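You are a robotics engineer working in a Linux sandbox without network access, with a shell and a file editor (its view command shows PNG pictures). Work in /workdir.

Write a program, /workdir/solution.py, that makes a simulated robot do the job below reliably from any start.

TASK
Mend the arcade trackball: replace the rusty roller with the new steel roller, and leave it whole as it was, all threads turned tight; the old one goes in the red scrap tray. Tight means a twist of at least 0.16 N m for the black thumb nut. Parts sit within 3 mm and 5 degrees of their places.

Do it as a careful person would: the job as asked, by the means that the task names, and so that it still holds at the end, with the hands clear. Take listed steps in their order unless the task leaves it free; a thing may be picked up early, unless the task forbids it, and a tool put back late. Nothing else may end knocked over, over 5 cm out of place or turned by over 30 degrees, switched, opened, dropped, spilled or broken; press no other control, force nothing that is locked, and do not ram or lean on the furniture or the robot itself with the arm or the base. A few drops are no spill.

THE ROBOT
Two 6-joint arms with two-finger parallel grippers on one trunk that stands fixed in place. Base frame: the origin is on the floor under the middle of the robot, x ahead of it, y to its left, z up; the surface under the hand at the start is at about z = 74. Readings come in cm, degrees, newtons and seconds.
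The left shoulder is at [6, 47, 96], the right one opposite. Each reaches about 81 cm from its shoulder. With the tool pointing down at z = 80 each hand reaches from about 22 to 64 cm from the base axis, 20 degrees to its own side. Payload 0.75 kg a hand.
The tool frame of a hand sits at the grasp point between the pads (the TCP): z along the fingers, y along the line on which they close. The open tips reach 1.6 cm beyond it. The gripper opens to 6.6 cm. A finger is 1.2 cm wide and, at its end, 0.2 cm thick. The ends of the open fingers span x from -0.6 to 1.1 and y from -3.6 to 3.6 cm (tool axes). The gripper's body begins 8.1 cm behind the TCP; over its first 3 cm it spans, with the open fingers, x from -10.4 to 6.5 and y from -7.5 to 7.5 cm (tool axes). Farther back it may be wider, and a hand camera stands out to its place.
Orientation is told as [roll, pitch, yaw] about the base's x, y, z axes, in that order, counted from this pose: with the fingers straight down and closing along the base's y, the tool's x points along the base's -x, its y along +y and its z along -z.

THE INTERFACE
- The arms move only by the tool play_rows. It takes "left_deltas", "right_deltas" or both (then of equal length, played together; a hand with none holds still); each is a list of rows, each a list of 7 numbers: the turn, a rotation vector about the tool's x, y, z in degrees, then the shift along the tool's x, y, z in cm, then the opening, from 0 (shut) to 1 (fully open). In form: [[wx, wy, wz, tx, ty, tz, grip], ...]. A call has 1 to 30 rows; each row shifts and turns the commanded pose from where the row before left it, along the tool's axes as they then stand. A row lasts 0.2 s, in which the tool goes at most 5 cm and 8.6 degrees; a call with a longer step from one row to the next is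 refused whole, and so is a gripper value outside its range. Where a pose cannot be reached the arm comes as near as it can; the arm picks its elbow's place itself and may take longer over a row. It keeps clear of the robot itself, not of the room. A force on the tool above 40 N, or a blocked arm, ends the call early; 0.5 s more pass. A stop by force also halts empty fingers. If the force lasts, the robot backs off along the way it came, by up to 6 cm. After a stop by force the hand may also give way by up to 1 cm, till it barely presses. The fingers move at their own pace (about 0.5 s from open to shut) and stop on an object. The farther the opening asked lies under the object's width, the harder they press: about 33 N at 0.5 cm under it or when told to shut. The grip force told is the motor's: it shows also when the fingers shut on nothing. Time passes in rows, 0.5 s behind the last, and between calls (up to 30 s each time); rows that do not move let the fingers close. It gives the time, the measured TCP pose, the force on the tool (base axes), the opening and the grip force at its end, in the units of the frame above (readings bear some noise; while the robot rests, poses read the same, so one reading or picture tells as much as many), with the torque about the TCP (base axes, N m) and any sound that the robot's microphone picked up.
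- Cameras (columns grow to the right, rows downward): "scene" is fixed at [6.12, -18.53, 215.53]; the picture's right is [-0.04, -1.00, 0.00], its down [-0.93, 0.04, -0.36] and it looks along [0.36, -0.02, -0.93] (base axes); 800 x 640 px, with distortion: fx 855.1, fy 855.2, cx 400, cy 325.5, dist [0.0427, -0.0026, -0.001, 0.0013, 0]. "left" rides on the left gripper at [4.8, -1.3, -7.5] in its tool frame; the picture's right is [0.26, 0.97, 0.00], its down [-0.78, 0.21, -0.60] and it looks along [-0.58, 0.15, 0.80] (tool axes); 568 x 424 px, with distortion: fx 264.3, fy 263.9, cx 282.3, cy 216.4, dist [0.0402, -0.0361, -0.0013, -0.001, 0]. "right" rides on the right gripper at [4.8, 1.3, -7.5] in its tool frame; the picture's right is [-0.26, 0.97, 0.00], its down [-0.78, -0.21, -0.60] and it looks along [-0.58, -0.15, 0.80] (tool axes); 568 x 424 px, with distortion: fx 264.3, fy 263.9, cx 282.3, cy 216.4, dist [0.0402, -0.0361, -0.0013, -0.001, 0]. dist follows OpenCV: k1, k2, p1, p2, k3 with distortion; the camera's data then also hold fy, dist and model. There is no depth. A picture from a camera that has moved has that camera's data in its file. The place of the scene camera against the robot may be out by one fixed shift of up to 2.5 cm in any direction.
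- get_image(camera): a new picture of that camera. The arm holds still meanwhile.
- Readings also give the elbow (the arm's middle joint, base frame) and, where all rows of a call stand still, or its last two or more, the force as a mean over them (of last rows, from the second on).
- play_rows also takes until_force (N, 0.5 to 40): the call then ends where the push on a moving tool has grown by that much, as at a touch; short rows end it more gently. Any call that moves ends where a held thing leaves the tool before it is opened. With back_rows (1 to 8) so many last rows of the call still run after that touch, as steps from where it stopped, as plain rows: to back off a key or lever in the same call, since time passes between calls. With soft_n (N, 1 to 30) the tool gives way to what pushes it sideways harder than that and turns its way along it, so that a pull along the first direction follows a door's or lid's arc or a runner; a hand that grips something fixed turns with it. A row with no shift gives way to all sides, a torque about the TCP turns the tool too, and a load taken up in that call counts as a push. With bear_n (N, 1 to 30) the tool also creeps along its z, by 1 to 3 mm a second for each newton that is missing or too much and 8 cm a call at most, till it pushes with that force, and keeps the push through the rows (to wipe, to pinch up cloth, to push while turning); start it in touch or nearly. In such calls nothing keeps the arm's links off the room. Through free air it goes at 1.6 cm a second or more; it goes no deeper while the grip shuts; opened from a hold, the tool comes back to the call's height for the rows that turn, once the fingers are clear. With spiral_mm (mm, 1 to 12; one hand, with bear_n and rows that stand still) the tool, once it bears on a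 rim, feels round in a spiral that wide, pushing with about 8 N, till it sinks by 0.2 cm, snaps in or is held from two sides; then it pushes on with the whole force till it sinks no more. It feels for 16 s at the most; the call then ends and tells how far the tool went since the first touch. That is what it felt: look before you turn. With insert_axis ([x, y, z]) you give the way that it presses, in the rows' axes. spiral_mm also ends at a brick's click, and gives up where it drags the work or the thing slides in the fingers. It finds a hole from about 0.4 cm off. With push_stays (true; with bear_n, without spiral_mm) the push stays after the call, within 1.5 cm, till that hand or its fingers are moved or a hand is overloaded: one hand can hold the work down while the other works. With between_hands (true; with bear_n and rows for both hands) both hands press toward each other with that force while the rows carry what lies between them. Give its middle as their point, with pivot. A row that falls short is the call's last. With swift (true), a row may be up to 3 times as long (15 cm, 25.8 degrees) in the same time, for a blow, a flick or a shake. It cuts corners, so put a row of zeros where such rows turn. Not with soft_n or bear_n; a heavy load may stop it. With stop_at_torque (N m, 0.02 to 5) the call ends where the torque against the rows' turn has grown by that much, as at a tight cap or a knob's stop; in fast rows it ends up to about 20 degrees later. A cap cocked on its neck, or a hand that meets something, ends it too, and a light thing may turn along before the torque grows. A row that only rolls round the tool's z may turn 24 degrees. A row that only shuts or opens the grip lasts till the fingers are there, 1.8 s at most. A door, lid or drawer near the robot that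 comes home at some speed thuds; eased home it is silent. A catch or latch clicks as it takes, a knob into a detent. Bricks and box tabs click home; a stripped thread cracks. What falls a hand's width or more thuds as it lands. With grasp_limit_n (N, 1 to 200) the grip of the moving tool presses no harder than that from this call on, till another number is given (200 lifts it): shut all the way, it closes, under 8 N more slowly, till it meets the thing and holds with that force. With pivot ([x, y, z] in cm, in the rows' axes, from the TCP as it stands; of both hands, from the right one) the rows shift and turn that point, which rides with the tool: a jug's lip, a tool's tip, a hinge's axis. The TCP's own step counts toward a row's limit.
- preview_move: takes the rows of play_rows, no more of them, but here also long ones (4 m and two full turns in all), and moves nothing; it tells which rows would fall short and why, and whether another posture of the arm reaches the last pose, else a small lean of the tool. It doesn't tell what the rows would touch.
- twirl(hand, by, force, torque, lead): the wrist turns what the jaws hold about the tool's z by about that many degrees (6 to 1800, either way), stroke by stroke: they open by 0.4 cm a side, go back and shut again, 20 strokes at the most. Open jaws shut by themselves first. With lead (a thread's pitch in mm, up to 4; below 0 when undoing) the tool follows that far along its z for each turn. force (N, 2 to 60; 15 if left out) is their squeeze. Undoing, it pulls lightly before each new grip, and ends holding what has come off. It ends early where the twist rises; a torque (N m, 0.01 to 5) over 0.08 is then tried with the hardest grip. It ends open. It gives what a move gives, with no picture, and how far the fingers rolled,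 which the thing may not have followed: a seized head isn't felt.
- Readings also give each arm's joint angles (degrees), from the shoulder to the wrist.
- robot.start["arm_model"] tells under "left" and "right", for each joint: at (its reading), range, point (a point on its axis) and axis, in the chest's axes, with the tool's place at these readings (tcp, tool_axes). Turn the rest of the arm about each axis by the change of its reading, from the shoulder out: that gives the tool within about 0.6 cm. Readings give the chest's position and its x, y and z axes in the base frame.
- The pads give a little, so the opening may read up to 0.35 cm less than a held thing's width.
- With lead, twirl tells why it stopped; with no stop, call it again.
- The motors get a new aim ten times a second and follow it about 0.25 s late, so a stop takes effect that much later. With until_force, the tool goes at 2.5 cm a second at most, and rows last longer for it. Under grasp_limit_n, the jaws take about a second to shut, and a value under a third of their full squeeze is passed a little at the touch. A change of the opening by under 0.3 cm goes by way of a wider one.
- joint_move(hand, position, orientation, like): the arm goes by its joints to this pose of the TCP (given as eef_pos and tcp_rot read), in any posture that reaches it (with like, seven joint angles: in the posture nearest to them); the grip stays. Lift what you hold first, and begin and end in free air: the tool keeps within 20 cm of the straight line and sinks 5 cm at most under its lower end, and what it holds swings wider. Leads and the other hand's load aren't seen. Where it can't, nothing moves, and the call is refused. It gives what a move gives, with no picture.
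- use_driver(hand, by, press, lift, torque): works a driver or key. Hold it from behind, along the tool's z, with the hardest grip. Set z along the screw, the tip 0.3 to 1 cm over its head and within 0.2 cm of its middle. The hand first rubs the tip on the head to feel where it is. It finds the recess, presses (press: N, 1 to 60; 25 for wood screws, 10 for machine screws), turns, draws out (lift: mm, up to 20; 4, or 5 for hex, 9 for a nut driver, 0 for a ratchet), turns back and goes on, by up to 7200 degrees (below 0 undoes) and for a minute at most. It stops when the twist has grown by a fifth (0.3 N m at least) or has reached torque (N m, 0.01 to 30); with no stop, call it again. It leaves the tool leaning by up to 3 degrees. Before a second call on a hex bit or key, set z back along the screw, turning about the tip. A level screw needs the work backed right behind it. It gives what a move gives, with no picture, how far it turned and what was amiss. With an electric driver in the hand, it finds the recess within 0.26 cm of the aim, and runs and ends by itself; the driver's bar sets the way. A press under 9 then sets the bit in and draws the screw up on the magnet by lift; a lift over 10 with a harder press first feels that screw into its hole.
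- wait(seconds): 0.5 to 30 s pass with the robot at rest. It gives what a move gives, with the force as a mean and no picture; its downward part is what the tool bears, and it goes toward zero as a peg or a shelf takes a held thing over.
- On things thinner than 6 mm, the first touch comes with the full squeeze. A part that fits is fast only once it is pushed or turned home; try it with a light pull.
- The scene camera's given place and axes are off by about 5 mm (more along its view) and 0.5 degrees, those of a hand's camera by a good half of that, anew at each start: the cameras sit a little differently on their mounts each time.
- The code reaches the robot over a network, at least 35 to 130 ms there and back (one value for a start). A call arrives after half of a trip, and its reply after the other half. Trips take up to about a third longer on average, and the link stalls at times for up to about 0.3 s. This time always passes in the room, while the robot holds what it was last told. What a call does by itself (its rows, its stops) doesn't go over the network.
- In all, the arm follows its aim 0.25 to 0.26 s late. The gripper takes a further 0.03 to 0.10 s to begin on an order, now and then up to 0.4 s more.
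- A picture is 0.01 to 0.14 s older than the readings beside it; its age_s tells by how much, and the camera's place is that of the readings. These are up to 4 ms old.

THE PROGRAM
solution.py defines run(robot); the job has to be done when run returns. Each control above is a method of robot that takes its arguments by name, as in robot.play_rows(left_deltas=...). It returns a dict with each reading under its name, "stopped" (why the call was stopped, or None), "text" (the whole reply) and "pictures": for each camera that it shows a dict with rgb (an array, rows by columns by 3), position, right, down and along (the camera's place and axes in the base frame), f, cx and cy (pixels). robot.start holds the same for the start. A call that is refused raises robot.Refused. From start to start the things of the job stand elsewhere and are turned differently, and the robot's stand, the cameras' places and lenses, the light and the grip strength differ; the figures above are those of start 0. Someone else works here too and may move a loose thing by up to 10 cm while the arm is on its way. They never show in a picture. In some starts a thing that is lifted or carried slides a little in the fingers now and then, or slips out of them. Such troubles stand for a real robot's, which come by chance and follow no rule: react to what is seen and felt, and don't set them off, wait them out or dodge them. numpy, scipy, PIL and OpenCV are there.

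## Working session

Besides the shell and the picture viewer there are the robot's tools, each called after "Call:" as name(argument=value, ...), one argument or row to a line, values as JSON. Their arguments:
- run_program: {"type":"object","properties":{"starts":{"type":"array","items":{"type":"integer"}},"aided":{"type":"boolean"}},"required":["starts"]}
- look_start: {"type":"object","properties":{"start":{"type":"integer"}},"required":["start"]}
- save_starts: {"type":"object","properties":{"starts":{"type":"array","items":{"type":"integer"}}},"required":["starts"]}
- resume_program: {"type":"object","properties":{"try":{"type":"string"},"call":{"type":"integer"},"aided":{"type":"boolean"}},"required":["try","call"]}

Start 0 reads:
time: 0.0
left_eef_pos: [28.21, 6.66, 105.88]
left_tcp_rot: [0.5, 0.4, 0.0]
left_contact_force: [-0.2, -0.2, -0.8]
left_wrist_torque: [0.01, 0.02, -0.02]
left_width: 6.61
left_grasp_force: 0.1
left_joint angles: [61.1, 21.6, 0.0, 60.5, 0.1, 98.6, 61.1]
left_elbow: [14.02, 32.49, 121.69]
right_eef_pos: [34.0, -24.4, 110.45]
right_tcp_rot: [-0.3, 0.3, 0.0]
right_contact_force: [0.2, 0.3, 0.4]
right_wrist_torque: [-0.01, 0.04, -0.03]
right_width: 6.61
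right_grasp_force: 0.0
right_joint angles: [38.9, 0.9, 0.0, 80.4, 0.0, 99.1, 38.9]
right_elbow: [10.99, -42.91, 125.89]
chest position: [-0.0, 0.0, 96.0]
chest axes: [[1.0, 0.0004, 0.0], [-0.0004, 1.0, 0.0], [0.0, 0.0, 1.0]]
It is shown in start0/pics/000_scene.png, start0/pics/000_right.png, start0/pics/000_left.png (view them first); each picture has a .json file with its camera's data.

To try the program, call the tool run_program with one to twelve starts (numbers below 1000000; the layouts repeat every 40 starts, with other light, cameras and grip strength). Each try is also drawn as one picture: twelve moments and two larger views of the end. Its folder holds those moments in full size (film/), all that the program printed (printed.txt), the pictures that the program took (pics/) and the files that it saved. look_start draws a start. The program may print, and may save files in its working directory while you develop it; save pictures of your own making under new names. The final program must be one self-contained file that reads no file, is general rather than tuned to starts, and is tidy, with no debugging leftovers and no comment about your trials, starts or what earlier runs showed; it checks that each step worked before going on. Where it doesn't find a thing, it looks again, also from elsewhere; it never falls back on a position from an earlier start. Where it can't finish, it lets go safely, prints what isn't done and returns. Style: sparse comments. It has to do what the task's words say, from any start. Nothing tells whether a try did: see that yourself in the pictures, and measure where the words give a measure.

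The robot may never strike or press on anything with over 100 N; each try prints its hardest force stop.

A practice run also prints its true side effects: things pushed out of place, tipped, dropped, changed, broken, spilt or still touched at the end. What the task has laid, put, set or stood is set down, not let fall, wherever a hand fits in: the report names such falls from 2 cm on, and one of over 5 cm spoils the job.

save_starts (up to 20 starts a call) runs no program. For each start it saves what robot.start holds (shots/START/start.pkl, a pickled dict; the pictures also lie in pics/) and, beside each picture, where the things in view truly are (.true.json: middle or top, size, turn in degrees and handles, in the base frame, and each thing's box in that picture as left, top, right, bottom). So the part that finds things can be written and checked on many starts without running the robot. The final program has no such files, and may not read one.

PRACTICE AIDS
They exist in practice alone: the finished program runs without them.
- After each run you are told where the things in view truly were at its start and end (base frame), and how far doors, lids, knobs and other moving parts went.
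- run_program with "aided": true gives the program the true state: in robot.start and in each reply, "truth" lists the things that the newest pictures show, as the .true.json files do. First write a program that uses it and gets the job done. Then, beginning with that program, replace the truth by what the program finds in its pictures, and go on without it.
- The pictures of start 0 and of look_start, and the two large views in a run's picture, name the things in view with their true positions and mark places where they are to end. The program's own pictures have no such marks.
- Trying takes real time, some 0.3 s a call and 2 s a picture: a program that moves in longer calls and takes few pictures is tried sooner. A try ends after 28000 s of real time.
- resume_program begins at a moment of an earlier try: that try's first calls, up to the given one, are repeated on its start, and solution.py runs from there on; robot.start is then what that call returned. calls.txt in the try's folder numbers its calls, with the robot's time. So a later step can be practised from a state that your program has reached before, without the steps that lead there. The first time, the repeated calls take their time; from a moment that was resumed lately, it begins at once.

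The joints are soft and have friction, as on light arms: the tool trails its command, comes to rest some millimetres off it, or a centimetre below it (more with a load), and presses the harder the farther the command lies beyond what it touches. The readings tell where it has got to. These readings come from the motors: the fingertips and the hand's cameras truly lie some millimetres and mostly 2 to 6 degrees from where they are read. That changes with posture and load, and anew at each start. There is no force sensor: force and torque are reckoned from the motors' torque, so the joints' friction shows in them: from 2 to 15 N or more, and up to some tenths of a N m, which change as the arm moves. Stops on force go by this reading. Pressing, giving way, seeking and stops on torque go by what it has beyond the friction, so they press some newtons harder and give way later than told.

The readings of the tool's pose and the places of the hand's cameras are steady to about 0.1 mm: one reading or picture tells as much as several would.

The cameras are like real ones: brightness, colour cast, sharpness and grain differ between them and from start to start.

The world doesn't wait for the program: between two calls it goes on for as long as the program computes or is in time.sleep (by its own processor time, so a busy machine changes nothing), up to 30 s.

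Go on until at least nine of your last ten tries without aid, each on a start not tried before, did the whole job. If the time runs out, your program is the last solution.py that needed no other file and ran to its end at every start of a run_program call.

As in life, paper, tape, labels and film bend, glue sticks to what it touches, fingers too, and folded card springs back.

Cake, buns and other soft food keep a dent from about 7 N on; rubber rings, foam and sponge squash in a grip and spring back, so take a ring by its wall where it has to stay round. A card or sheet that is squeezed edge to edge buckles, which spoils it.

```bash
cd /workdir; ls -laR . | head -50; cat start0/pics/*.json; nproc; free -g; python3 -c "import cv2, scipy, numpy; print(cv2.__version__, scipy.__version__, numpy.__version__)"
```

```text
.:
total 16
drwxr-xr-x  4 agent agent 4096 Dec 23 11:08 .
drwxr-xr-x 22 root  root  4096 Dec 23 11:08 ..
drwxr-xr-x  2 agent agent 4096 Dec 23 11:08 pics
drwxr-xr-x  3 agent agent 4096 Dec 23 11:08 start0

./pics:
total 8
drwxr-xr-x 2 agent agent 4096 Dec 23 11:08 .
drwxr-xr-x 4 agent agent 4096 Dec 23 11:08 ..

./start0:
total 12
drwxr-xr-x 3 agent agent 4096 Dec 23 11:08 .
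drwxr-xr-x 4 agent agent 4096 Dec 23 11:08 ..
drwxr-xr-x 2 agent agent 4096 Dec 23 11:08 pics

./start0/pics:
total 1196
drwxr-xr-x 2 agent agent   4096 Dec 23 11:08 .
drwxr-xr-x 3 agent agent   4096 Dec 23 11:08 ..
-rw-r--r-- 1 agent agent    269 Jan  1  1970 000_left.json
-rw-r--r-- 1 agent agent 295250 Jan  1  1970 000_left.png
-rw-r--r-- 1 agent agent    277 Jan  1  1970 000_right.json
-rw-r--r-- 1 agent agent 284778 Jan  1  1970 000_right.png
-rw-r--r-- 1 agent agent    273 Jan  1  1970 000_scene.json
-rw-r--r-- 1 agent agent 617934 Jan  1  1970 000_scene.png
{"position": [23.36, 5.37, 113.35], "right": [-0.2564, 0.9665, 0.0127], "down": [0.78, 0.199, 0.5931], "along": [0.5708, 0.162, -0.805], "f": 264.3, "cx": 282.3, "cy": 216.4, "fy": 263.9, "dist": [0.0402, -0.0361, -0.0013, -0.001, 0], "model": "radial", "age_s": 0.044}{"position": [29.25, -23.14, 117.78], "right": [0.256, 0.9667, -0.0036], "down": [0.7786, -0.2039, 0.5935], "along": [0.5729, -0.1547, -0.8048], "f": 264.3, "cx": 282.3, "cy": 216.4, "fy": 263.9, "dist": [0.0402, -0.0361, -0.0013, -0.001, 0], "model": "radial", "age_s": 0.024}{"position": [6.12, -18.53, 215.53], "right": [-0.0448, -0.999, 0.0], "down": [-0.9305, 0.0417, -0.364], "along": [0.3636, -0.0163, -0.9314], "f": 855.1, "cx": 400.0, "cy": 325.5, "fy": 855.2, "dist": [0.0427, -0.0026, -0.001, 0.0013, 0], "model": "radial", "age_s": 0.037}2
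               total        used        free      shared  buff/cache   available
Mem:               3           0           3           0           0           3
Swap:              0           0           0
4.12.0 1.16.1 2.3.5
```

View /workdir/start0/pics/000_scene.png

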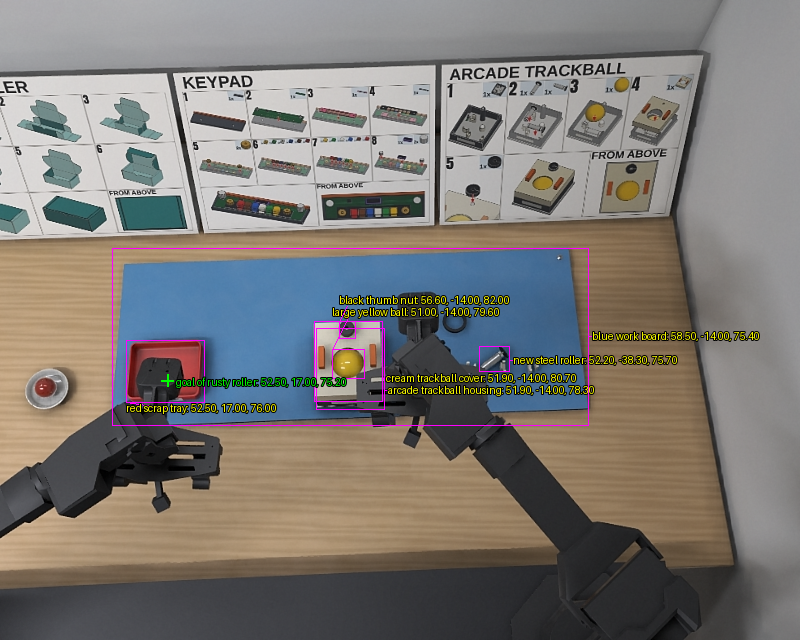

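View /workdir/start0/pics/000_right.png

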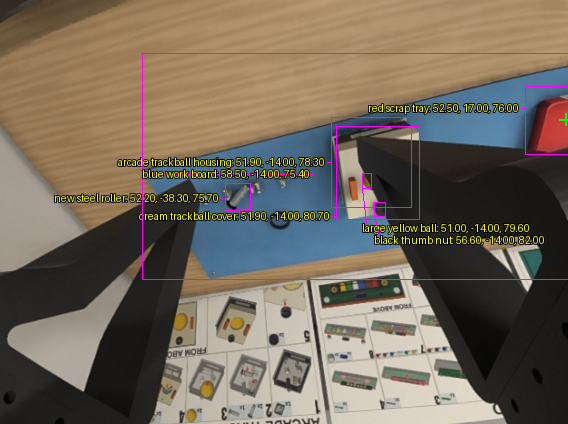

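View /workdir/start0/pics/000_left.png

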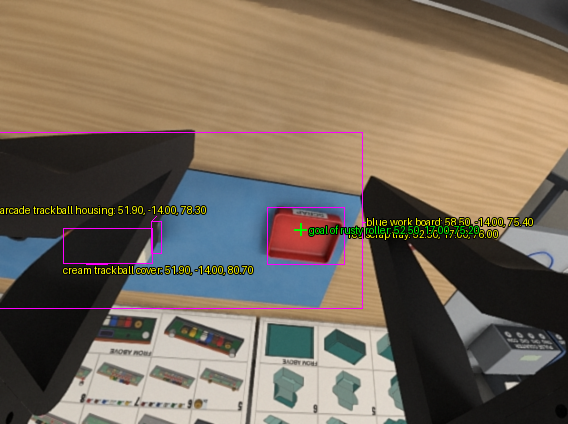

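Call:
save_starts(
  starts=[0,1,2,3,4,5,6,7,8,9,10,11,12,13,14,15,16,17,18,19],
)

```text
shots/0: start.pkl, pics/000_scene.true.json, pics/000_right.true.json, pics/000_left.true.json
shots/1: start.pkl, pics/000_scene.true.json, pics/000_right.true.json, pics/000_left.true.json
shots/2: start.pkl, pics/000_scene.true.json, pics/000_right.true.json, pics/000_left.true.json
shots/3: start.pkl, pics/000_scene.true.json, pics/000_right.true.json, pics/000_left.true.json
shots/4: start.pkl, pics/000_scene.true.json, pics/000_right.true.json, pics/000_left.true.json
shots/5: start.pkl, pics/000_scene.true.json, pics/000_right.true.json, pics/000_left.true.json
shots/6: start.pkl, pics/000_scene.true.json, pics/000_right.true.json, pics/000_left.true.json
shots/7: start.pkl, pics/000_scene.true.json, pics/000_right.true.json, pics/000_left.true.json
shots/8: start.pkl, pics/000_scene.true.json, pics/000_right.true.json, pics/000_left.true.json
shots/9: start.pkl, pics/000_scene.true.json, pics/000_right.true.json, pics/000_left.true.json
shots/10: start.pkl, pics/000_scene.true.json, pics/000_right.true.json, pics/000_left.true.json
shots/11: start.pkl, pics/000_scene.true.json, pics/000_right.true.json, pics/000_left.true.json
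shots/12: start.pkl, pics/000_scene.true.json, pics/000_right.true.json, pics/000_left.true.json
shots/13: start.pkl, pics/000_scene.true.json, pics/000_right.true.json, pics/000_left.true.json
shots/14: start.pkl, pics/000_scene.true.json, pics/000_right.true.json, pics/000_left.true.json
shots/15: start.pkl, pics/000_scene.true.json, pics/000_right.true.json, pics/000_left.true.json
shots/16: start.pkl, pics/000_scene.true.json, pics/000_right.true.json, pics/000_left.true.json
shots/17: start.pkl, pics/000_scene.true.json, pics/000_right.true.json, pics/000_left.true.json
shots/18: start.pkl, pics/000_scene.true.json, pics/000_right.true.json, pics/000_left.true.json
shots/19: start.pkl, pics/000_scene.true.json, pics/000_right.true.json, pics/000_left.true.json
```

Call:
save_starts(
  starts=[20,21,22,23,24,25,26,27,28,29,30,31,32,33,34,35,36,37,38,39],
)

```text
shots/20: start.pkl, pics/000_scene.true.json, pics/000_right.true.json, pics/000_left.true.json
shots/21: start.pkl, pics/000_scene.true.json, pics/000_right.true.json, pics/000_left.true.json
shots/22: start.pkl, pics/000_scene.true.json, pics/000_right.true.json, pics/000_left.true.json
shots/23: start.pkl, pics/000_scene.true.json, pics/000_right.true.json, pics/000_left.true.json
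shots/24: start.pkl, pics/000_scene.true.json, pics/000_right.true.json, pics/000_left.true.json
shots/25: start.pkl, pics/000_scene.true.json, pics/000_right.true.json, pics/000_left.true.json
shots/26: start.pkl, pics/000_scene.true.json, pics/000_right.true.json, pics/000_left.true.json
shots/27: start.pkl, pics/000_scene.true.json, pics/000_right.true.json, pics/000_left.true.json
shots/28: start.pkl, pics/000_scene.true.json, pics/000_right.true.json, pics/000_left.true.json
shots/29: start.pkl, pics/000_scene.true.json, pics/000_right.true.json, pics/000_left.true.json
shots/30: start.pkl, pics/000_scene.true.json, pics/000_right.true.json, pics/000_left.true.json
shots/31: start.pkl, pics/000_scene.true.json, pics/000_right.true.json, pics/000_left.true.json
shots/32: start.pkl, pics/000_scene.true.json, pics/000_right.true.json, pics/000_left.true.json
shots/33: start.pkl, pics/000_scene.true.json, pics/000_right.true.json, pics/000_left.true.json
shots/34: start.pkl, pics/000_scene.true.json, pics/000_right.true.json, pics/000_left.true.json
shots/35: start.pkl, pics/000_scene.true.json, pics/000_right.true.json, pics/000_left.true.json
shots/36: start.pkl, pics/000_scene.true.json, pics/000_right.true.json, pics/000_left.true.json
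shots/37: start.pkl, pics/000_scene.true.json, pics/000_right.true.json, pics/000_left.true.json
shots/38: start.pkl, pics/000_scene.true.json, pics/000_right.true.json, pics/000_left.true.json
shots/39: start.pkl, pics/000_scene.true.json, pics/000_right.true.json, pics/000_left.true.json
```

```bash
cd /workdir; ls shots/0 shots/0/pics; cat shots/0/pics/000_scene.true.json; echo; python3 -c "
import pickle,pprint
d=pickle.load(open('shots/0/start.pkl','rb'))
for k,v in d.items():
    if k=='pictures':
        for c,p in v.items():
            print(c,{a:(b if a!='rgb' else b.shape) for a,b in p.items()})
    else: print(k,':',v)
"
```

```text
shots/0:
pics
start.pkl

shots/0/pics:
000_left.json
000_left.png
000_left.true.json
000_right.json
000_right.png
000_right.true.json
000_scene.json
000_scene.png
000_scene.true.json
{"time_s": 0.0, "things": [{"name": "new steel roller", "centre": [52.2, -38.3, 75.7], "size": [5.6, 2.3, 2.3], "yaw": -55.0, "tilt": 9, "foot_top_z": [74.2, 77.2], "box": [479, 346, 509, 371]}, {"name": "large yellow ball", "centre": [51.0, -14.0, 79.6], "size": [5.7, 5.7, 5.7], "yaw": -90.0, "tilt": 0, "foot_top_z": [76.7, 82.5], "box": [332, 349, 364, 378]}, {"name": "cream trackball cover", "centre": [51.9, -14.0, 80.7], "size": [11.0, 12.7, 4.2], "yaw": -90.0, "tilt": 0, "foot_top_z": [78.6, 82.8], "box": [314, 321, 382, 401]}, {"name": "black thumb nut", "centre": [56.6, -14.0, 82.0], "size": [2.6, 2.5, 1.4], "yaw": -90.0, "tilt": 0, "foot_top_z": [81.3, 82.7], "box": [339, 321, 355, 338]}, {"name": "red scrap tray", "top": [52.5, 17.0, 75.2], "size": [11.4, 9.4], "yaw": -90.0}, {"name": "red scrap tray", "centre": [52.5, 17.0, 76.0], "size": [12.0, 10.0, 2.5], "yaw": -90.0, "tilt": 0, "foot_top_z": [74.8, 77.3], "box": [126, 340, 204, 402]},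 {"name": "arcade trackball housing", "centre": [51.9, -14.0, 78.3], "size": [11.6, 13.3, 7.1], "yaw": -90.0, "tilt": 0, "foot_top_z": [74.8, 81.9], "box": [316, 328, 384, 409]}, {"name": "blue work board", "centre": [58.5, -14.0, 75.4], "size": [80.0, 30.0, 2.9], "yaw": -90.0, "tilt": 0, "foot_top_z": [74.0, 76.9], "box": [112, 248, 588, 425]}]}
stopped : None
text : time: 0.0
left_eef_pos: [28.21, 6.66, 105.88]
left_tcp_rot: [0.5, 0.4, 0.0]
left_contact_force: [-0.2, -0.2, -0.8]
left_wrist_torque: [0.01, 0.02, -0.02]
left_width: 6.61
left_grasp_force: 0.1
left_joint angles: [61.1, 21.6, 0.0, 60.5, 0.1, 98.6, 61.1]
left_elbow: [14.02, 32.49, 121.69]
right_eef_pos: [34.0, -24.4, 110.45]
right_tcp_rot: [-0.3, 0.3, 0.0]
right_contact_force: [0.2, 0.3, 0.4]
right_wrist_torque: [-0.01, 0.04, -0.03]
right_width: 6.61
right_grasp_force: 0.0
right_joint angles: [38.9, 0.9, 0.0, 80.4, 0.0, 99.1, 38.9]
right_elbow: [10.99, -42.91, 125.89]
chest position: [-0.0, 0.0, 96.0]
chest axes: [[1.0, 0.0004, 0.0], [-0.0004, 1.0, 0.0], [0.0, 0.0, 1.0]]
time : 0.0
left_eef_pos : [28.21, 6.66, 105.88]
left_tcp_rot : [0.5, 0.4, 0.0]
left_contact_force : [-0.2, -0.2, -0.8]
left_wrist_torque : [0.01, 0.02, -0.02]
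left_width : 6.61
left_grasp_force : 0.1
left_joint angles : [61.1, 21.6, 0.0, 60.5, 0.1, 98.6, 61.1]
left_elbow : [14.02, 32.49, 121.69]
right_eef_pos : [34.0, -24.4, 110.45]
right_tcp_rot : [-0.3, 0.3, 0.0]
right_contact_force : [0.2, 0.3, 0.4]
right_wrist_torque : [-0.01, 0.04, -0.03]
right_width : 6.61
right_grasp_force : 0.0
right_joint angles : [38.9, 0.9, 0.0, 80.4, 0.0, 99.1, 38.9]
right_elbow : [10.99, -42.91, 125.89]
chest position : [-0.0, 0.0, 96.0]
chest axes : [[1.0, 0.0004, 0.0], [-0.0004, 1.0, 0.0], [0.0, 0.0, 1.0]]
scene {'position': array([  6.12, -18.53, 215.53]), 'right': array([-0.0448, -0.999 ,  0.    ]), 'down': array([-0.9305,  0.0417, -0.364 ]), 'along': array([ 0.3636, -0.0163, -0.9314]), 'f': 855.1, 'cx': 400.0, 'cy': 325.5, 'fy': 855.2, 'dist': array([ 0.0427, -0.0026, -0.001 ,  0.0013,  0.    ]), 'model': 'radial', 'age_s': 0.037, 'rgb': (640, 800, 3)}
right {'position': array([ 29.25, -23.14, 117.78]), 'right': array([ 0.256 ,  0.9667, -0.0036]), 'down': array([ 0.7786, -0.2039,  0.5935]), 'along': array([ 0.5729, -0.1547, -0.8048]), 'f': 264.3, 'cx': 282.3, 'cy': 216.4, 'fy': 263.9, 'dist': array([ 0.0402, -0.0361, -0.0013, -0.001 ,  0.    ]), 'model': 'radial', 'age_s': 0.024, 'rgb': (424, 568, 3)}
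left {'position': array([ 23.36,   5.37, 113.35]), 'right': array([-0.2564,  0.9665,  0.0127]), 'down': array([0.78  , 0.199 , 0.5931]), 'along': array([ 0.5708,  0.162 , -0.805 ]), 'f': 264.3, 'cx': 282.3, 'cy': 216.4, 'fy': 263.9, 'dist': array([ 0.0402, -0.0361, -0.0013, -0.001 ,  0.    ]), 'model': 'radial', 'age_s': 0.044, 'rgb': (424, 568, 3)}
arm_model : {'left': {'at': [61.13, 21.6, 0.0, 60.45, 0.13, 98.64, 61.1], 'range': [[-175.0, 175.0], [-104.0, 70.0], [0.0, 0.0], [2.0, 178.0], [-175.0, 175.0], [-105.0, 126.0], [-175.0, 175.0]], 'point': [[6.0, 47.0, -4.81], [6.0, 47.0, 0.0], [6.0, 47.0, 0.0], [14.01, 32.48, 25.7], [23.57, 15.13, 28.46], [28.35, 6.46, 29.85], [28.27, 6.56, 19.37]], 'axis': [[0.0, 0.0, -1.0], [0.8757, 0.4829, 0.0], [0.0, 0.0, 0.0], [0.8757, 0.4829, 0.0], [-0.4782, 0.8673, -0.1382], [0.8759, 0.4826, -0.0023], [0.0078, -0.0095, 0.9999]], 'slides': [False, False, False, False, False, False, False], 'tcp': [28.2, 6.65, 9.87], 'tool_axes': [[-1.0, -0.0001, 0.007], [0.0, 1.0, 0.0095], [-0.007, 0.0095, -0.9999]]}, 'right': {'at': [38.93, 0.93, 0.0, 80.38, 0.0, 99.09, 38.91], 'range': [[-175.0, 175.0], [-104.0, 70.0], [0.0, 0.0], [2.0, 178.0], [-175.0, 175.0], [-105.0, 126.0], [-175.0, 175.0]], 'point': [[6.0, -47.0, -4.8], [6.0, -47.0, 0.0], [6.0, -47.0, 0.0], [11.01, -42.95, 29.9], [26.39, -30.53, 32.92], [34.08, -24.31, 34.43], [34.02, -24.36, 23.96]], 'axis': [[0.0, 0.0, 1.0], [-0.6284, 0.7779, 0.0], [0.0, 0.0, 0.0], [-0.6284, 0.7779, 0.0], [0.7689, 0.6212, 0.1511], [-0.6284, 0.7779, 0.0], [-0.0054, -0.0044, -1.0]], 'slides': [False, False, False, False, False, False, False], 'tcp': [33.98, -24.4, 14.46], 'tool_axes': [[-1.0, 0.0004, 0.0046], [0.0004, 1.0, -0.0044], [-0.0046, -0.0044, -1.0]]}}
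```

```bash
cd /workdir; python3 -c "
import json,pickle
for s in range(40):
    th={}
    for c in ['scene','left','right']:
        for t in json.load(open(f'shots/{s}/pics/000_{c}.true.json'))['things']:
            if 'centre' in t: th[t['name']]=t
    d=pickle.load(open(f'shots/{s}/start.pkl','rb'))
    print(s, ' | '.join(f\"{n.split()[-1]} {t['centre']} {t['yaw']}\" for n,t in th.items() if n.split()[-1] not in ('cover',)), d['chest position'])
"
python3 -c "
from PIL import Image
for k in range(4):
    W=Image.new('RGB',(1600,1920))
    for i in range(6):
        s=k*6+i
        W.paste(Image.open(f'shots/{s}/pics/000_scene.png'),((i%2)*800,(i//2)*640))
    W.save(f'pics/sheet{k}.png')
"
```

```text
0 roller [52.2, -38.3, 75.7] -55.0 | ball [51.0, -14.0, 79.6] -90.0 | nut [56.6, -14.0, 82.0] -90.0 | tray [52.5, 17.0, 76.0] -90.0 | housing [51.9, -14.0, 78.3] -90.0 | board [58.5, -14.0, 75.4] -90.0 [-0.0, 0.0, 96.0]
1 roller [49.8, -24.1, 75.7] -57.0 | ball [46.0, -4.0, 79.6] -90.0 | nut [51.6, -4.0, 82.0] -90.0 | housing [46.9, -4.0, 78.3] -90.0 | board [53.5, -4.0, 75.4] -90.0 | tray [47.5, 27.0, 76.0] -90.0 [-0.01, 0.0, 96.01]
2 roller [34.7, -16.7, 74.9] 159.0 | ball [46.0, -9.0, 79.6] -90.0 | nut [51.6, -9.0, 82.0] -90.0 | tray [47.5, 22.0, 76.0] -90.0 | housing [46.9, -9.0, 78.3] -90.0 | board [53.5, -9.0, 75.4] -90.0 [0.01, 0.01, 95.99]
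3 roller [36.0, -23.1, 74.9] 103.0 | ball [46.0, -4.0, 79.6] -90.0 | nut [51.6, -4.0, 82.0] -90.0 | housing [46.9, -4.0, 78.3] -90.0 | tray [47.5, 27.0, 76.0] -90.0 | board [53.5, -4.0, 75.4] -90.0 [-0.01, 0.01, 95.99]
4 roller [51.1, -20.3, 75.7] 45.0 | ball [46.0, -4.0, 79.6] -90.0 | nut [51.6, -4.0, 82.0] -90.0 | tray [47.5, 27.0, 76.0] -90.0 | housing [46.9, -4.0, 78.3] -90.0 | board [53.5, -4.0, 75.4] -90.0 | ball [45.4, 48.6, 76.4] 3.0 | dish [45.4, 48.6, 75.0] 3.0 [0.0, 0.0, 96.0]
5 roller [43.6, -18.5, 75.7] -144.0 | ball [46.0, -4.0, 79.6] -90.0 | nut [51.6, -4.0, 82.0] -90.0 | tray [47.5, 27.0, 76.0] -90.0 | housing [46.9, -4.0, 78.3] -90.0 | board [53.5, -4.0, 75.4] -90.0 | ball [46.4, 51.2, 76.4] -16.0 | dish [46.4, 51.2, 75.0] -16.0 [-0.0, 0.01, 96.0]
6 roller [40.8, -26.0, 75.7] 95.0 | roller [47.8, -11.5, 77.1] 0.0 | ball [46.0, -14.0, 79.6] -90.0 | nut [51.6, -14.0, 82.0] -90.0 | tray [47.5, 17.0, 76.0] -90.0 | housing [46.9, -14.0, 78.3] -90.0 | board [53.5, -14.0, 75.4] -90.0 | ball [42.3, 37.6, 76.4] 0.0 | dish [42.3, 37.6, 75.0] 0.0 [-0.0, 0.02, 95.98]
7 roller [50.2, -19.0, 75.7] 100.0 | ball [46.0, -4.0, 79.6] -90.0 | nut [51.6, -4.0, 82.0] -90.0 | housing [46.9, -4.0, 78.3] -90.0 | tray [47.5, 27.0, 76.0] -90.0 | board [53.5, -4.0, 75.4] -90.0 [-0.0, 0.01, 96.0]
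8 roller [55.1, -28.0, 76.1] 82.0 | roller [47.8, -11.5, 77.1] 0.0 | ball [46.0, -14.0, 79.6] -90.0 | nut [51.6, -14.0, 82.0] -90.0 | tray [47.5, 17.0, 76.0] -90.0 | housing [46.9, -14.0, 78.3] -90.0 | board [53.5, -14.0, 75.4] -90.0 | ball [48.0, 38.0, 76.4] -25.0 | dish [48.0, 38.0, 75.0] -25.0 [0.0, 0.01, 96.0]
9 roller [45.2, 5.9, 75.7] -18.0 | ball [46.0, -4.0, 79.6] -90.0 | nut [51.6, -4.0, 82.0] -90.0 | housing [46.9, -4.0, 78.3] -90.0 | tray [47.5, 27.0, 76.0] -90.0 | board [53.5, -4.0, 75.4] -90.0 | ball [47.6, 45.2, 76.4] 19.0 | dish [47.6, 45.2, 75.0] 19.0 [-0.0, 0.01, 95.99]
10 roller [60.3, -19.2, 75.7] -131.0 | ball [46.0, -24.0, 79.6] -90.0 | nut [51.6, -24.0, 82.0] -90.0 | tray [47.5, 7.0, 76.0] -90.0 | ball [44.5, 26.2, 76.4] 17.0 | housing [46.9, -24.0, 78.3] -90.0 | dish [44.5, 26.2, 75.0] 17.0 | board [53.5, -24.0, 75.4] -90.0 [-0.01, -0.01, 96.02]
11 roller [35.2, -0.6, 74.9] -170.0 | ball [46.0, -4.0, 79.6] -90.0 | nut [51.6, -4.0, 82.0] -90.0 | tray [47.5, 27.0, 76.0] -90.0 | housing [46.9, -4.0, 78.3] -90.0 | board [53.5, -4.0, 75.4] -90.0 [-0.0, 0.01, 95.99]
12 roller [44.3, -13.9, 75.7] -84.0 | ball [46.0, -4.0, 79.6] -90.0 | nut [51.6, -4.0, 82.0] -90.0 | housing [46.9, -4.0, 78.3] -90.0 | board [53.5, -4.0, 75.4] -90.0 | tray [47.5, 27.0, 76.0] -90.0 [-0.01, 0.01, 96.0]
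13 roller [53.6, 1.1, 75.7] -92.0 | ball [46.0, -9.0, 79.6] -90.0 | nut [51.6, -9.0, 82.0] -90.0 | tray [47.5, 22.0, 76.0] -90.0 | housing [46.9, -9.0, 78.3] -90.0 | board [53.5, -9.0, 75.4] -90.0 | ball [49.4, 44.0, 76.4] 31.0 | dish [49.4, 44.0, 75.0] 31.0 [0.01, -0.0, 95.99]
14 roller [34.6, -3.6, 74.9] -169.0 | ball [46.0, -4.0, 79.6] -90.0 | nut [51.6, -4.0, 82.0] -90.0 | housing [46.9, -4.0, 78.3] -90.0 | board [53.5, -4.0, 75.4] -90.0 | tray [47.5, 27.0, 76.0] -90.0 [-0.0, -0.01, 95.99]
15 roller [35.4, -0.8, 74.9] 37.0 | ball [46.0, -4.0, 79.6] -90.0 | nut [51.6, -4.0, 82.0] -90.0 | tray [47.5, 27.0, 76.0] -90.0 | housing [46.9, -4.0, 78.3] -90.0 | board [53.5, -4.0, 75.4] -90.0 | ball [47.1, 48.4, 76.4] -2.0 | dish [47.1, 48.4, 75.0] -2.0 [-0.01, 0.0, 96.0]
16 roller [50.5, -14.1, 75.7] 37.0 | ball [46.0, -4.0, 79.6] -90.0 | nut [51.6, -4.0, 82.0] -90.0 | tray [47.5, 27.0, 76.0] -90.0 | housing [46.9, -4.0, 78.3] -90.0 | board [53.5, -4.0, 75.4] -90.0 [-0.02, -0.01, 96.0]
17 roller [56.5, -18.6, 75.7] 110.0 | ball [46.0, -4.0, 79.6] -90.0 | nut [51.6, -4.0, 82.0] -90.0 | housing [46.9, -4.0, 78.3] -90.0 | tray [47.5, 27.0, 76.0] -90.0 | board [53.5, -4.0, 75.4] -90.0 [-0.02, 0.0, 96.0]
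18 roller [39.1, -23.7, 75.5] 177.0 | ball [46.0, -9.0, 79.6] -90.0 | nut [51.6, -9.0, 82.0] -90.0 | tray [47.5, 22.0, 76.0] -90.0 | housing [46.9, -9.0, 78.3] -90.0 | board [53.5, -9.0, 75.4] -90.0 | ball [43.7, 41.1, 76.4] 1.0 | dish [43.7, 41.1, 75.0] 1.0 [-0.01, -0.0, 95.99]
19 roller [42.8, -26.5, 75.7] -153.0 | ball [46.0, -4.0, 79.6] -90.0 | nut [51.6, -4.0, 82.0] -90.0 | housing [46.9, -4.0, 78.3] -90.0 | tray [47.5, 27.0, 76.0] -90.0 | board [53.5, -4.0, 75.4] -90.0 | ball [42.2, 45.7, 76.4] -26.0 | dish [42.2, 45.7, 75.0] -26.0 [-0.0, 0.0, 95.98]
20 roller [53.1, -20.7, 76.1] 136.0 | ball [46.0, -4.0, 79.6] -90.0 | nut [51.6, -4.0, 82.0] -90.0 | tray [47.5, 27.0, 76.0] -90.0 | housing [46.9, -4.0, 78.3] -90.0 | board [53.5, -4.0, 75.4] -90.0 | ball [47.4, 45.3, 76.4] 14.0 | dish [47.4, 45.3, 75.0] 14.0 [0.01, 0.0, 96.01]
21 roller [54.0, -16.0, 75.7] -18.0 | ball [46.0, -4.0, 79.6] -90.0 | nut [51.6, -4.0, 82.0] -90.0 | tray [47.5, 27.0, 76.0] -90.0 | housing [46.9, -4.0, 78.3] -90.0 | board [53.5, -4.0, 75.4] -90.0 [0.01, 0.0, 96.0]
22 roller [57.8, -9.8, 75.7] -94.0 | ball [46.0, -9.0, 79.6] -90.0 | nut [51.6, -9.0, 82.0] -90.0 | housing [46.9, -9.0, 78.3] -90.0 | tray [47.5, 22.0, 76.0] -90.0 | board [53.5, -9.0, 75.4] -90.0 [-0.01, -0.0, 96.0]
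23 roller [52.4, -33.1, 75.7] -77.0 | ball [51.0, -9.0, 79.6] -90.0 | nut [56.6, -9.0, 82.0] -90.0 | housing [51.9, -9.0, 78.3] -90.0 | tray [52.5, 22.0, 76.0] -90.0 | board [58.5, -9.0, 75.4] -90.0 [0.01, 0.01, 96.01]
24 roller [48.7, -25.2, 75.7] 0.0 | ball [51.0, -14.0, 79.6] -90.0 | nut [56.6, -14.0, 82.0] -90.0 | tray [52.5, 17.0, 76.0] -90.0 | housing [51.9, -14.0, 78.3] -90.0 | board [58.5, -14.0, 75.4] -90.0 | ball [52.2, 38.6, 76.4] -13.0 | dish [52.2, 38.6, 75.0] -13.0 [0.01, -0.0, 95.98]
25 roller [40.6, -29.7, 75.7] 87.0 | ball [46.0, -4.0, 79.6] -90.0 | nut [51.6, -4.0, 82.0] -90.0 | housing [46.9, -4.0, 78.3] -90.0 | tray [47.5, 27.0, 76.0] -90.0 | board [53.5, -4.0, 75.4] -90.0 [0.02, 0.01, 95.99]
26 roller [53.0, -27.5, 75.7] -102.0 | ball [51.0, -9.0, 79.6] -90.0 | nut [56.6, -9.0, 82.0] -90.0 | tray [52.5, 22.0, 76.0] -90.0 | housing [51.9, -9.0, 78.3] -90.0 | board [58.5, -9.0, 75.4] -90.0 [0.02, 0.01, 96.0]
27 roller [44.5, -27.4, 75.7] -156.0 | ball [46.0, -4.0, 79.6] -90.0 | nut [51.6, -4.0, 82.0] -90.0 | housing [46.9, -4.0, 78.3] -90.0 | tray [47.5, 27.0, 76.0] -90.0 | board [53.5, -4.0, 75.4] -90.0 [-0.0, 0.0, 96.01]
28 roller [39.7, -28.0, 75.7] -118.0 | roller [47.8, -1.5, 77.1] 0.0 | ball [46.0, -4.0, 79.6] -90.0 | nut [51.6, -4.0, 82.0] -90.0 | housing [46.9, -4.0, 78.3] -90.0 | board [53.5, -4.0, 75.4] -90.0 | tray [47.5, 27.0, 76.0] -90.0 [0.0, 0.0, 96.01]
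29 roller [42.1, -30.3, 75.7] -177.0 | ball [46.0, -4.0, 79.6] -90.0 | nut [51.6, -4.0, 82.0] -90.0 | housing [46.9, -4.0, 78.3] -90.0 | tray [47.5, 27.0, 76.0] -90.0 | board [53.5, -4.0, 75.4] -90.0 [-0.0, -0.02, 95.99]
30 roller [59.1, -16.4, 75.7] 109.0 | ball [46.0, -9.0, 79.6] -90.0 | nut [51.6, -9.0, 82.0] -90.0 | housing [46.9, -9.0, 78.3] -90.0 | tray [47.5, 22.0, 76.0] -90.0 | board [53.5, -9.0, 75.4] -90.0 [0.01, 0.0, 96.01]
31 roller [61.7, -25.7, 75.7] 162.0 | ball [51.0, -14.0, 79.6] -90.0 | nut [56.6, -14.0, 82.0] -90.0 | tray [52.5, 17.0, 76.0] -90.0 | housing [51.9, -14.0, 78.3] -90.0 | board [58.5, -14.0, 75.4] -90.0 | ball [51.6, 37.2, 76.4] 31.0 | dish [51.6, 37.2, 75.0] 31.0 [-0.01, -0.0, 95.99]
32 roller [40.4, -26.8, 75.5] -167.0 | ball [46.0, -4.0, 79.6] -90.0 | nut [51.6, -4.0, 82.0] -90.0 | housing [46.9, -4.0, 78.3] -90.0 | tray [47.5, 27.0, 76.0] -90.0 | board [53.5, -4.0, 75.4] -90.0 [0.0, 0.01, 96.0]
33 roller [39.7, -28.0, 75.7] -57.0 | ball [46.0, -4.0, 79.6] -90.0 | nut [51.6, -4.0, 82.0] -90.0 | housing [46.9, -4.0, 78.3] -90.0 | board [53.5, -4.0, 75.4] -90.0 | tray [47.5, 27.0, 76.0] -90.0 [0.01, -0.0, 96.0]
34 roller [52.8, -25.8, 75.7] -175.0 | ball [46.0, -4.0, 79.6] -90.0 | nut [51.6, -4.0, 82.0] -90.0 | housing [46.9, -4.0, 78.3] -90.0 | tray [47.5, 27.0, 76.0] -90.0 | board [53.5, -4.0, 75.4] -90.0 [-0.01, -0.01, 96.01]
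35 roller [57.4, -16.8, 75.7] 111.0 | ball [46.0, -4.0, 79.6] -90.0 | nut [51.6, -4.0, 82.0] -90.0 | tray [47.5, 27.0, 76.0] -90.0 | housing [46.9, -4.0, 78.3] -90.0 | board [53.5, -4.0, 75.4] -90.0 | ball [46.4, 45.6, 76.4] 27.0 | dish [46.4, 45.6, 75.0] 27.0 [-0.01, 0.02, 95.98]
36 roller [57.4, -2.6, 75.7] -108.0 | ball [46.0, -9.0, 79.6] -90.0 | nut [51.6, -9.0, 82.0] -90.0 | tray [47.5, 22.0, 76.0] -90.0 | housing [46.9, -9.0, 78.3] -90.0 | board [53.5, -9.0, 75.4] -90.0 | ball [46.3, 46.4, 76.4] -27.0 | dish [46.3, 46.4, 75.0] -27.0 [0.0, -0.0, 96.01]
37 roller [35.1, -0.7, 74.9] 6.0 | ball [46.0, -4.0, 79.6] -90.0 | nut [51.6, -4.0, 82.0] -90.0 | housing [46.9, -4.0, 78.3] -90.0 | board [53.5, -4.0, 75.4] -90.0 | tray [47.5, 27.0, 76.0] -90.0 [0.0, 0.01, 95.99]
38 roller [49.4, -26.0, 75.7] 158.0 | ball [46.0, -4.0, 79.6] -90.0 | nut [51.6, -4.0, 82.0] -90.0 | housing [46.8, -4.0, 78.3] -90.0 | tray [47.5, 27.0, 76.0] -90.0 | board [53.5, -4.0, 75.4] -90.0 [0.01, 0.02, 96.0]
39 roller [50.9, -25.3, 75.7] -147.0 | ball [46.0, -4.0, 79.6] -90.0 | nut [51.6, -4.0, 82.0] -90.0 | housing [46.9, -4.0, 78.3] -90.0 | board [53.5, -4.0, 75.4] -90.0 | tray [47.5, 27.0, 76.0] -90.0 [0.01, 0.01, 95.99]
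```

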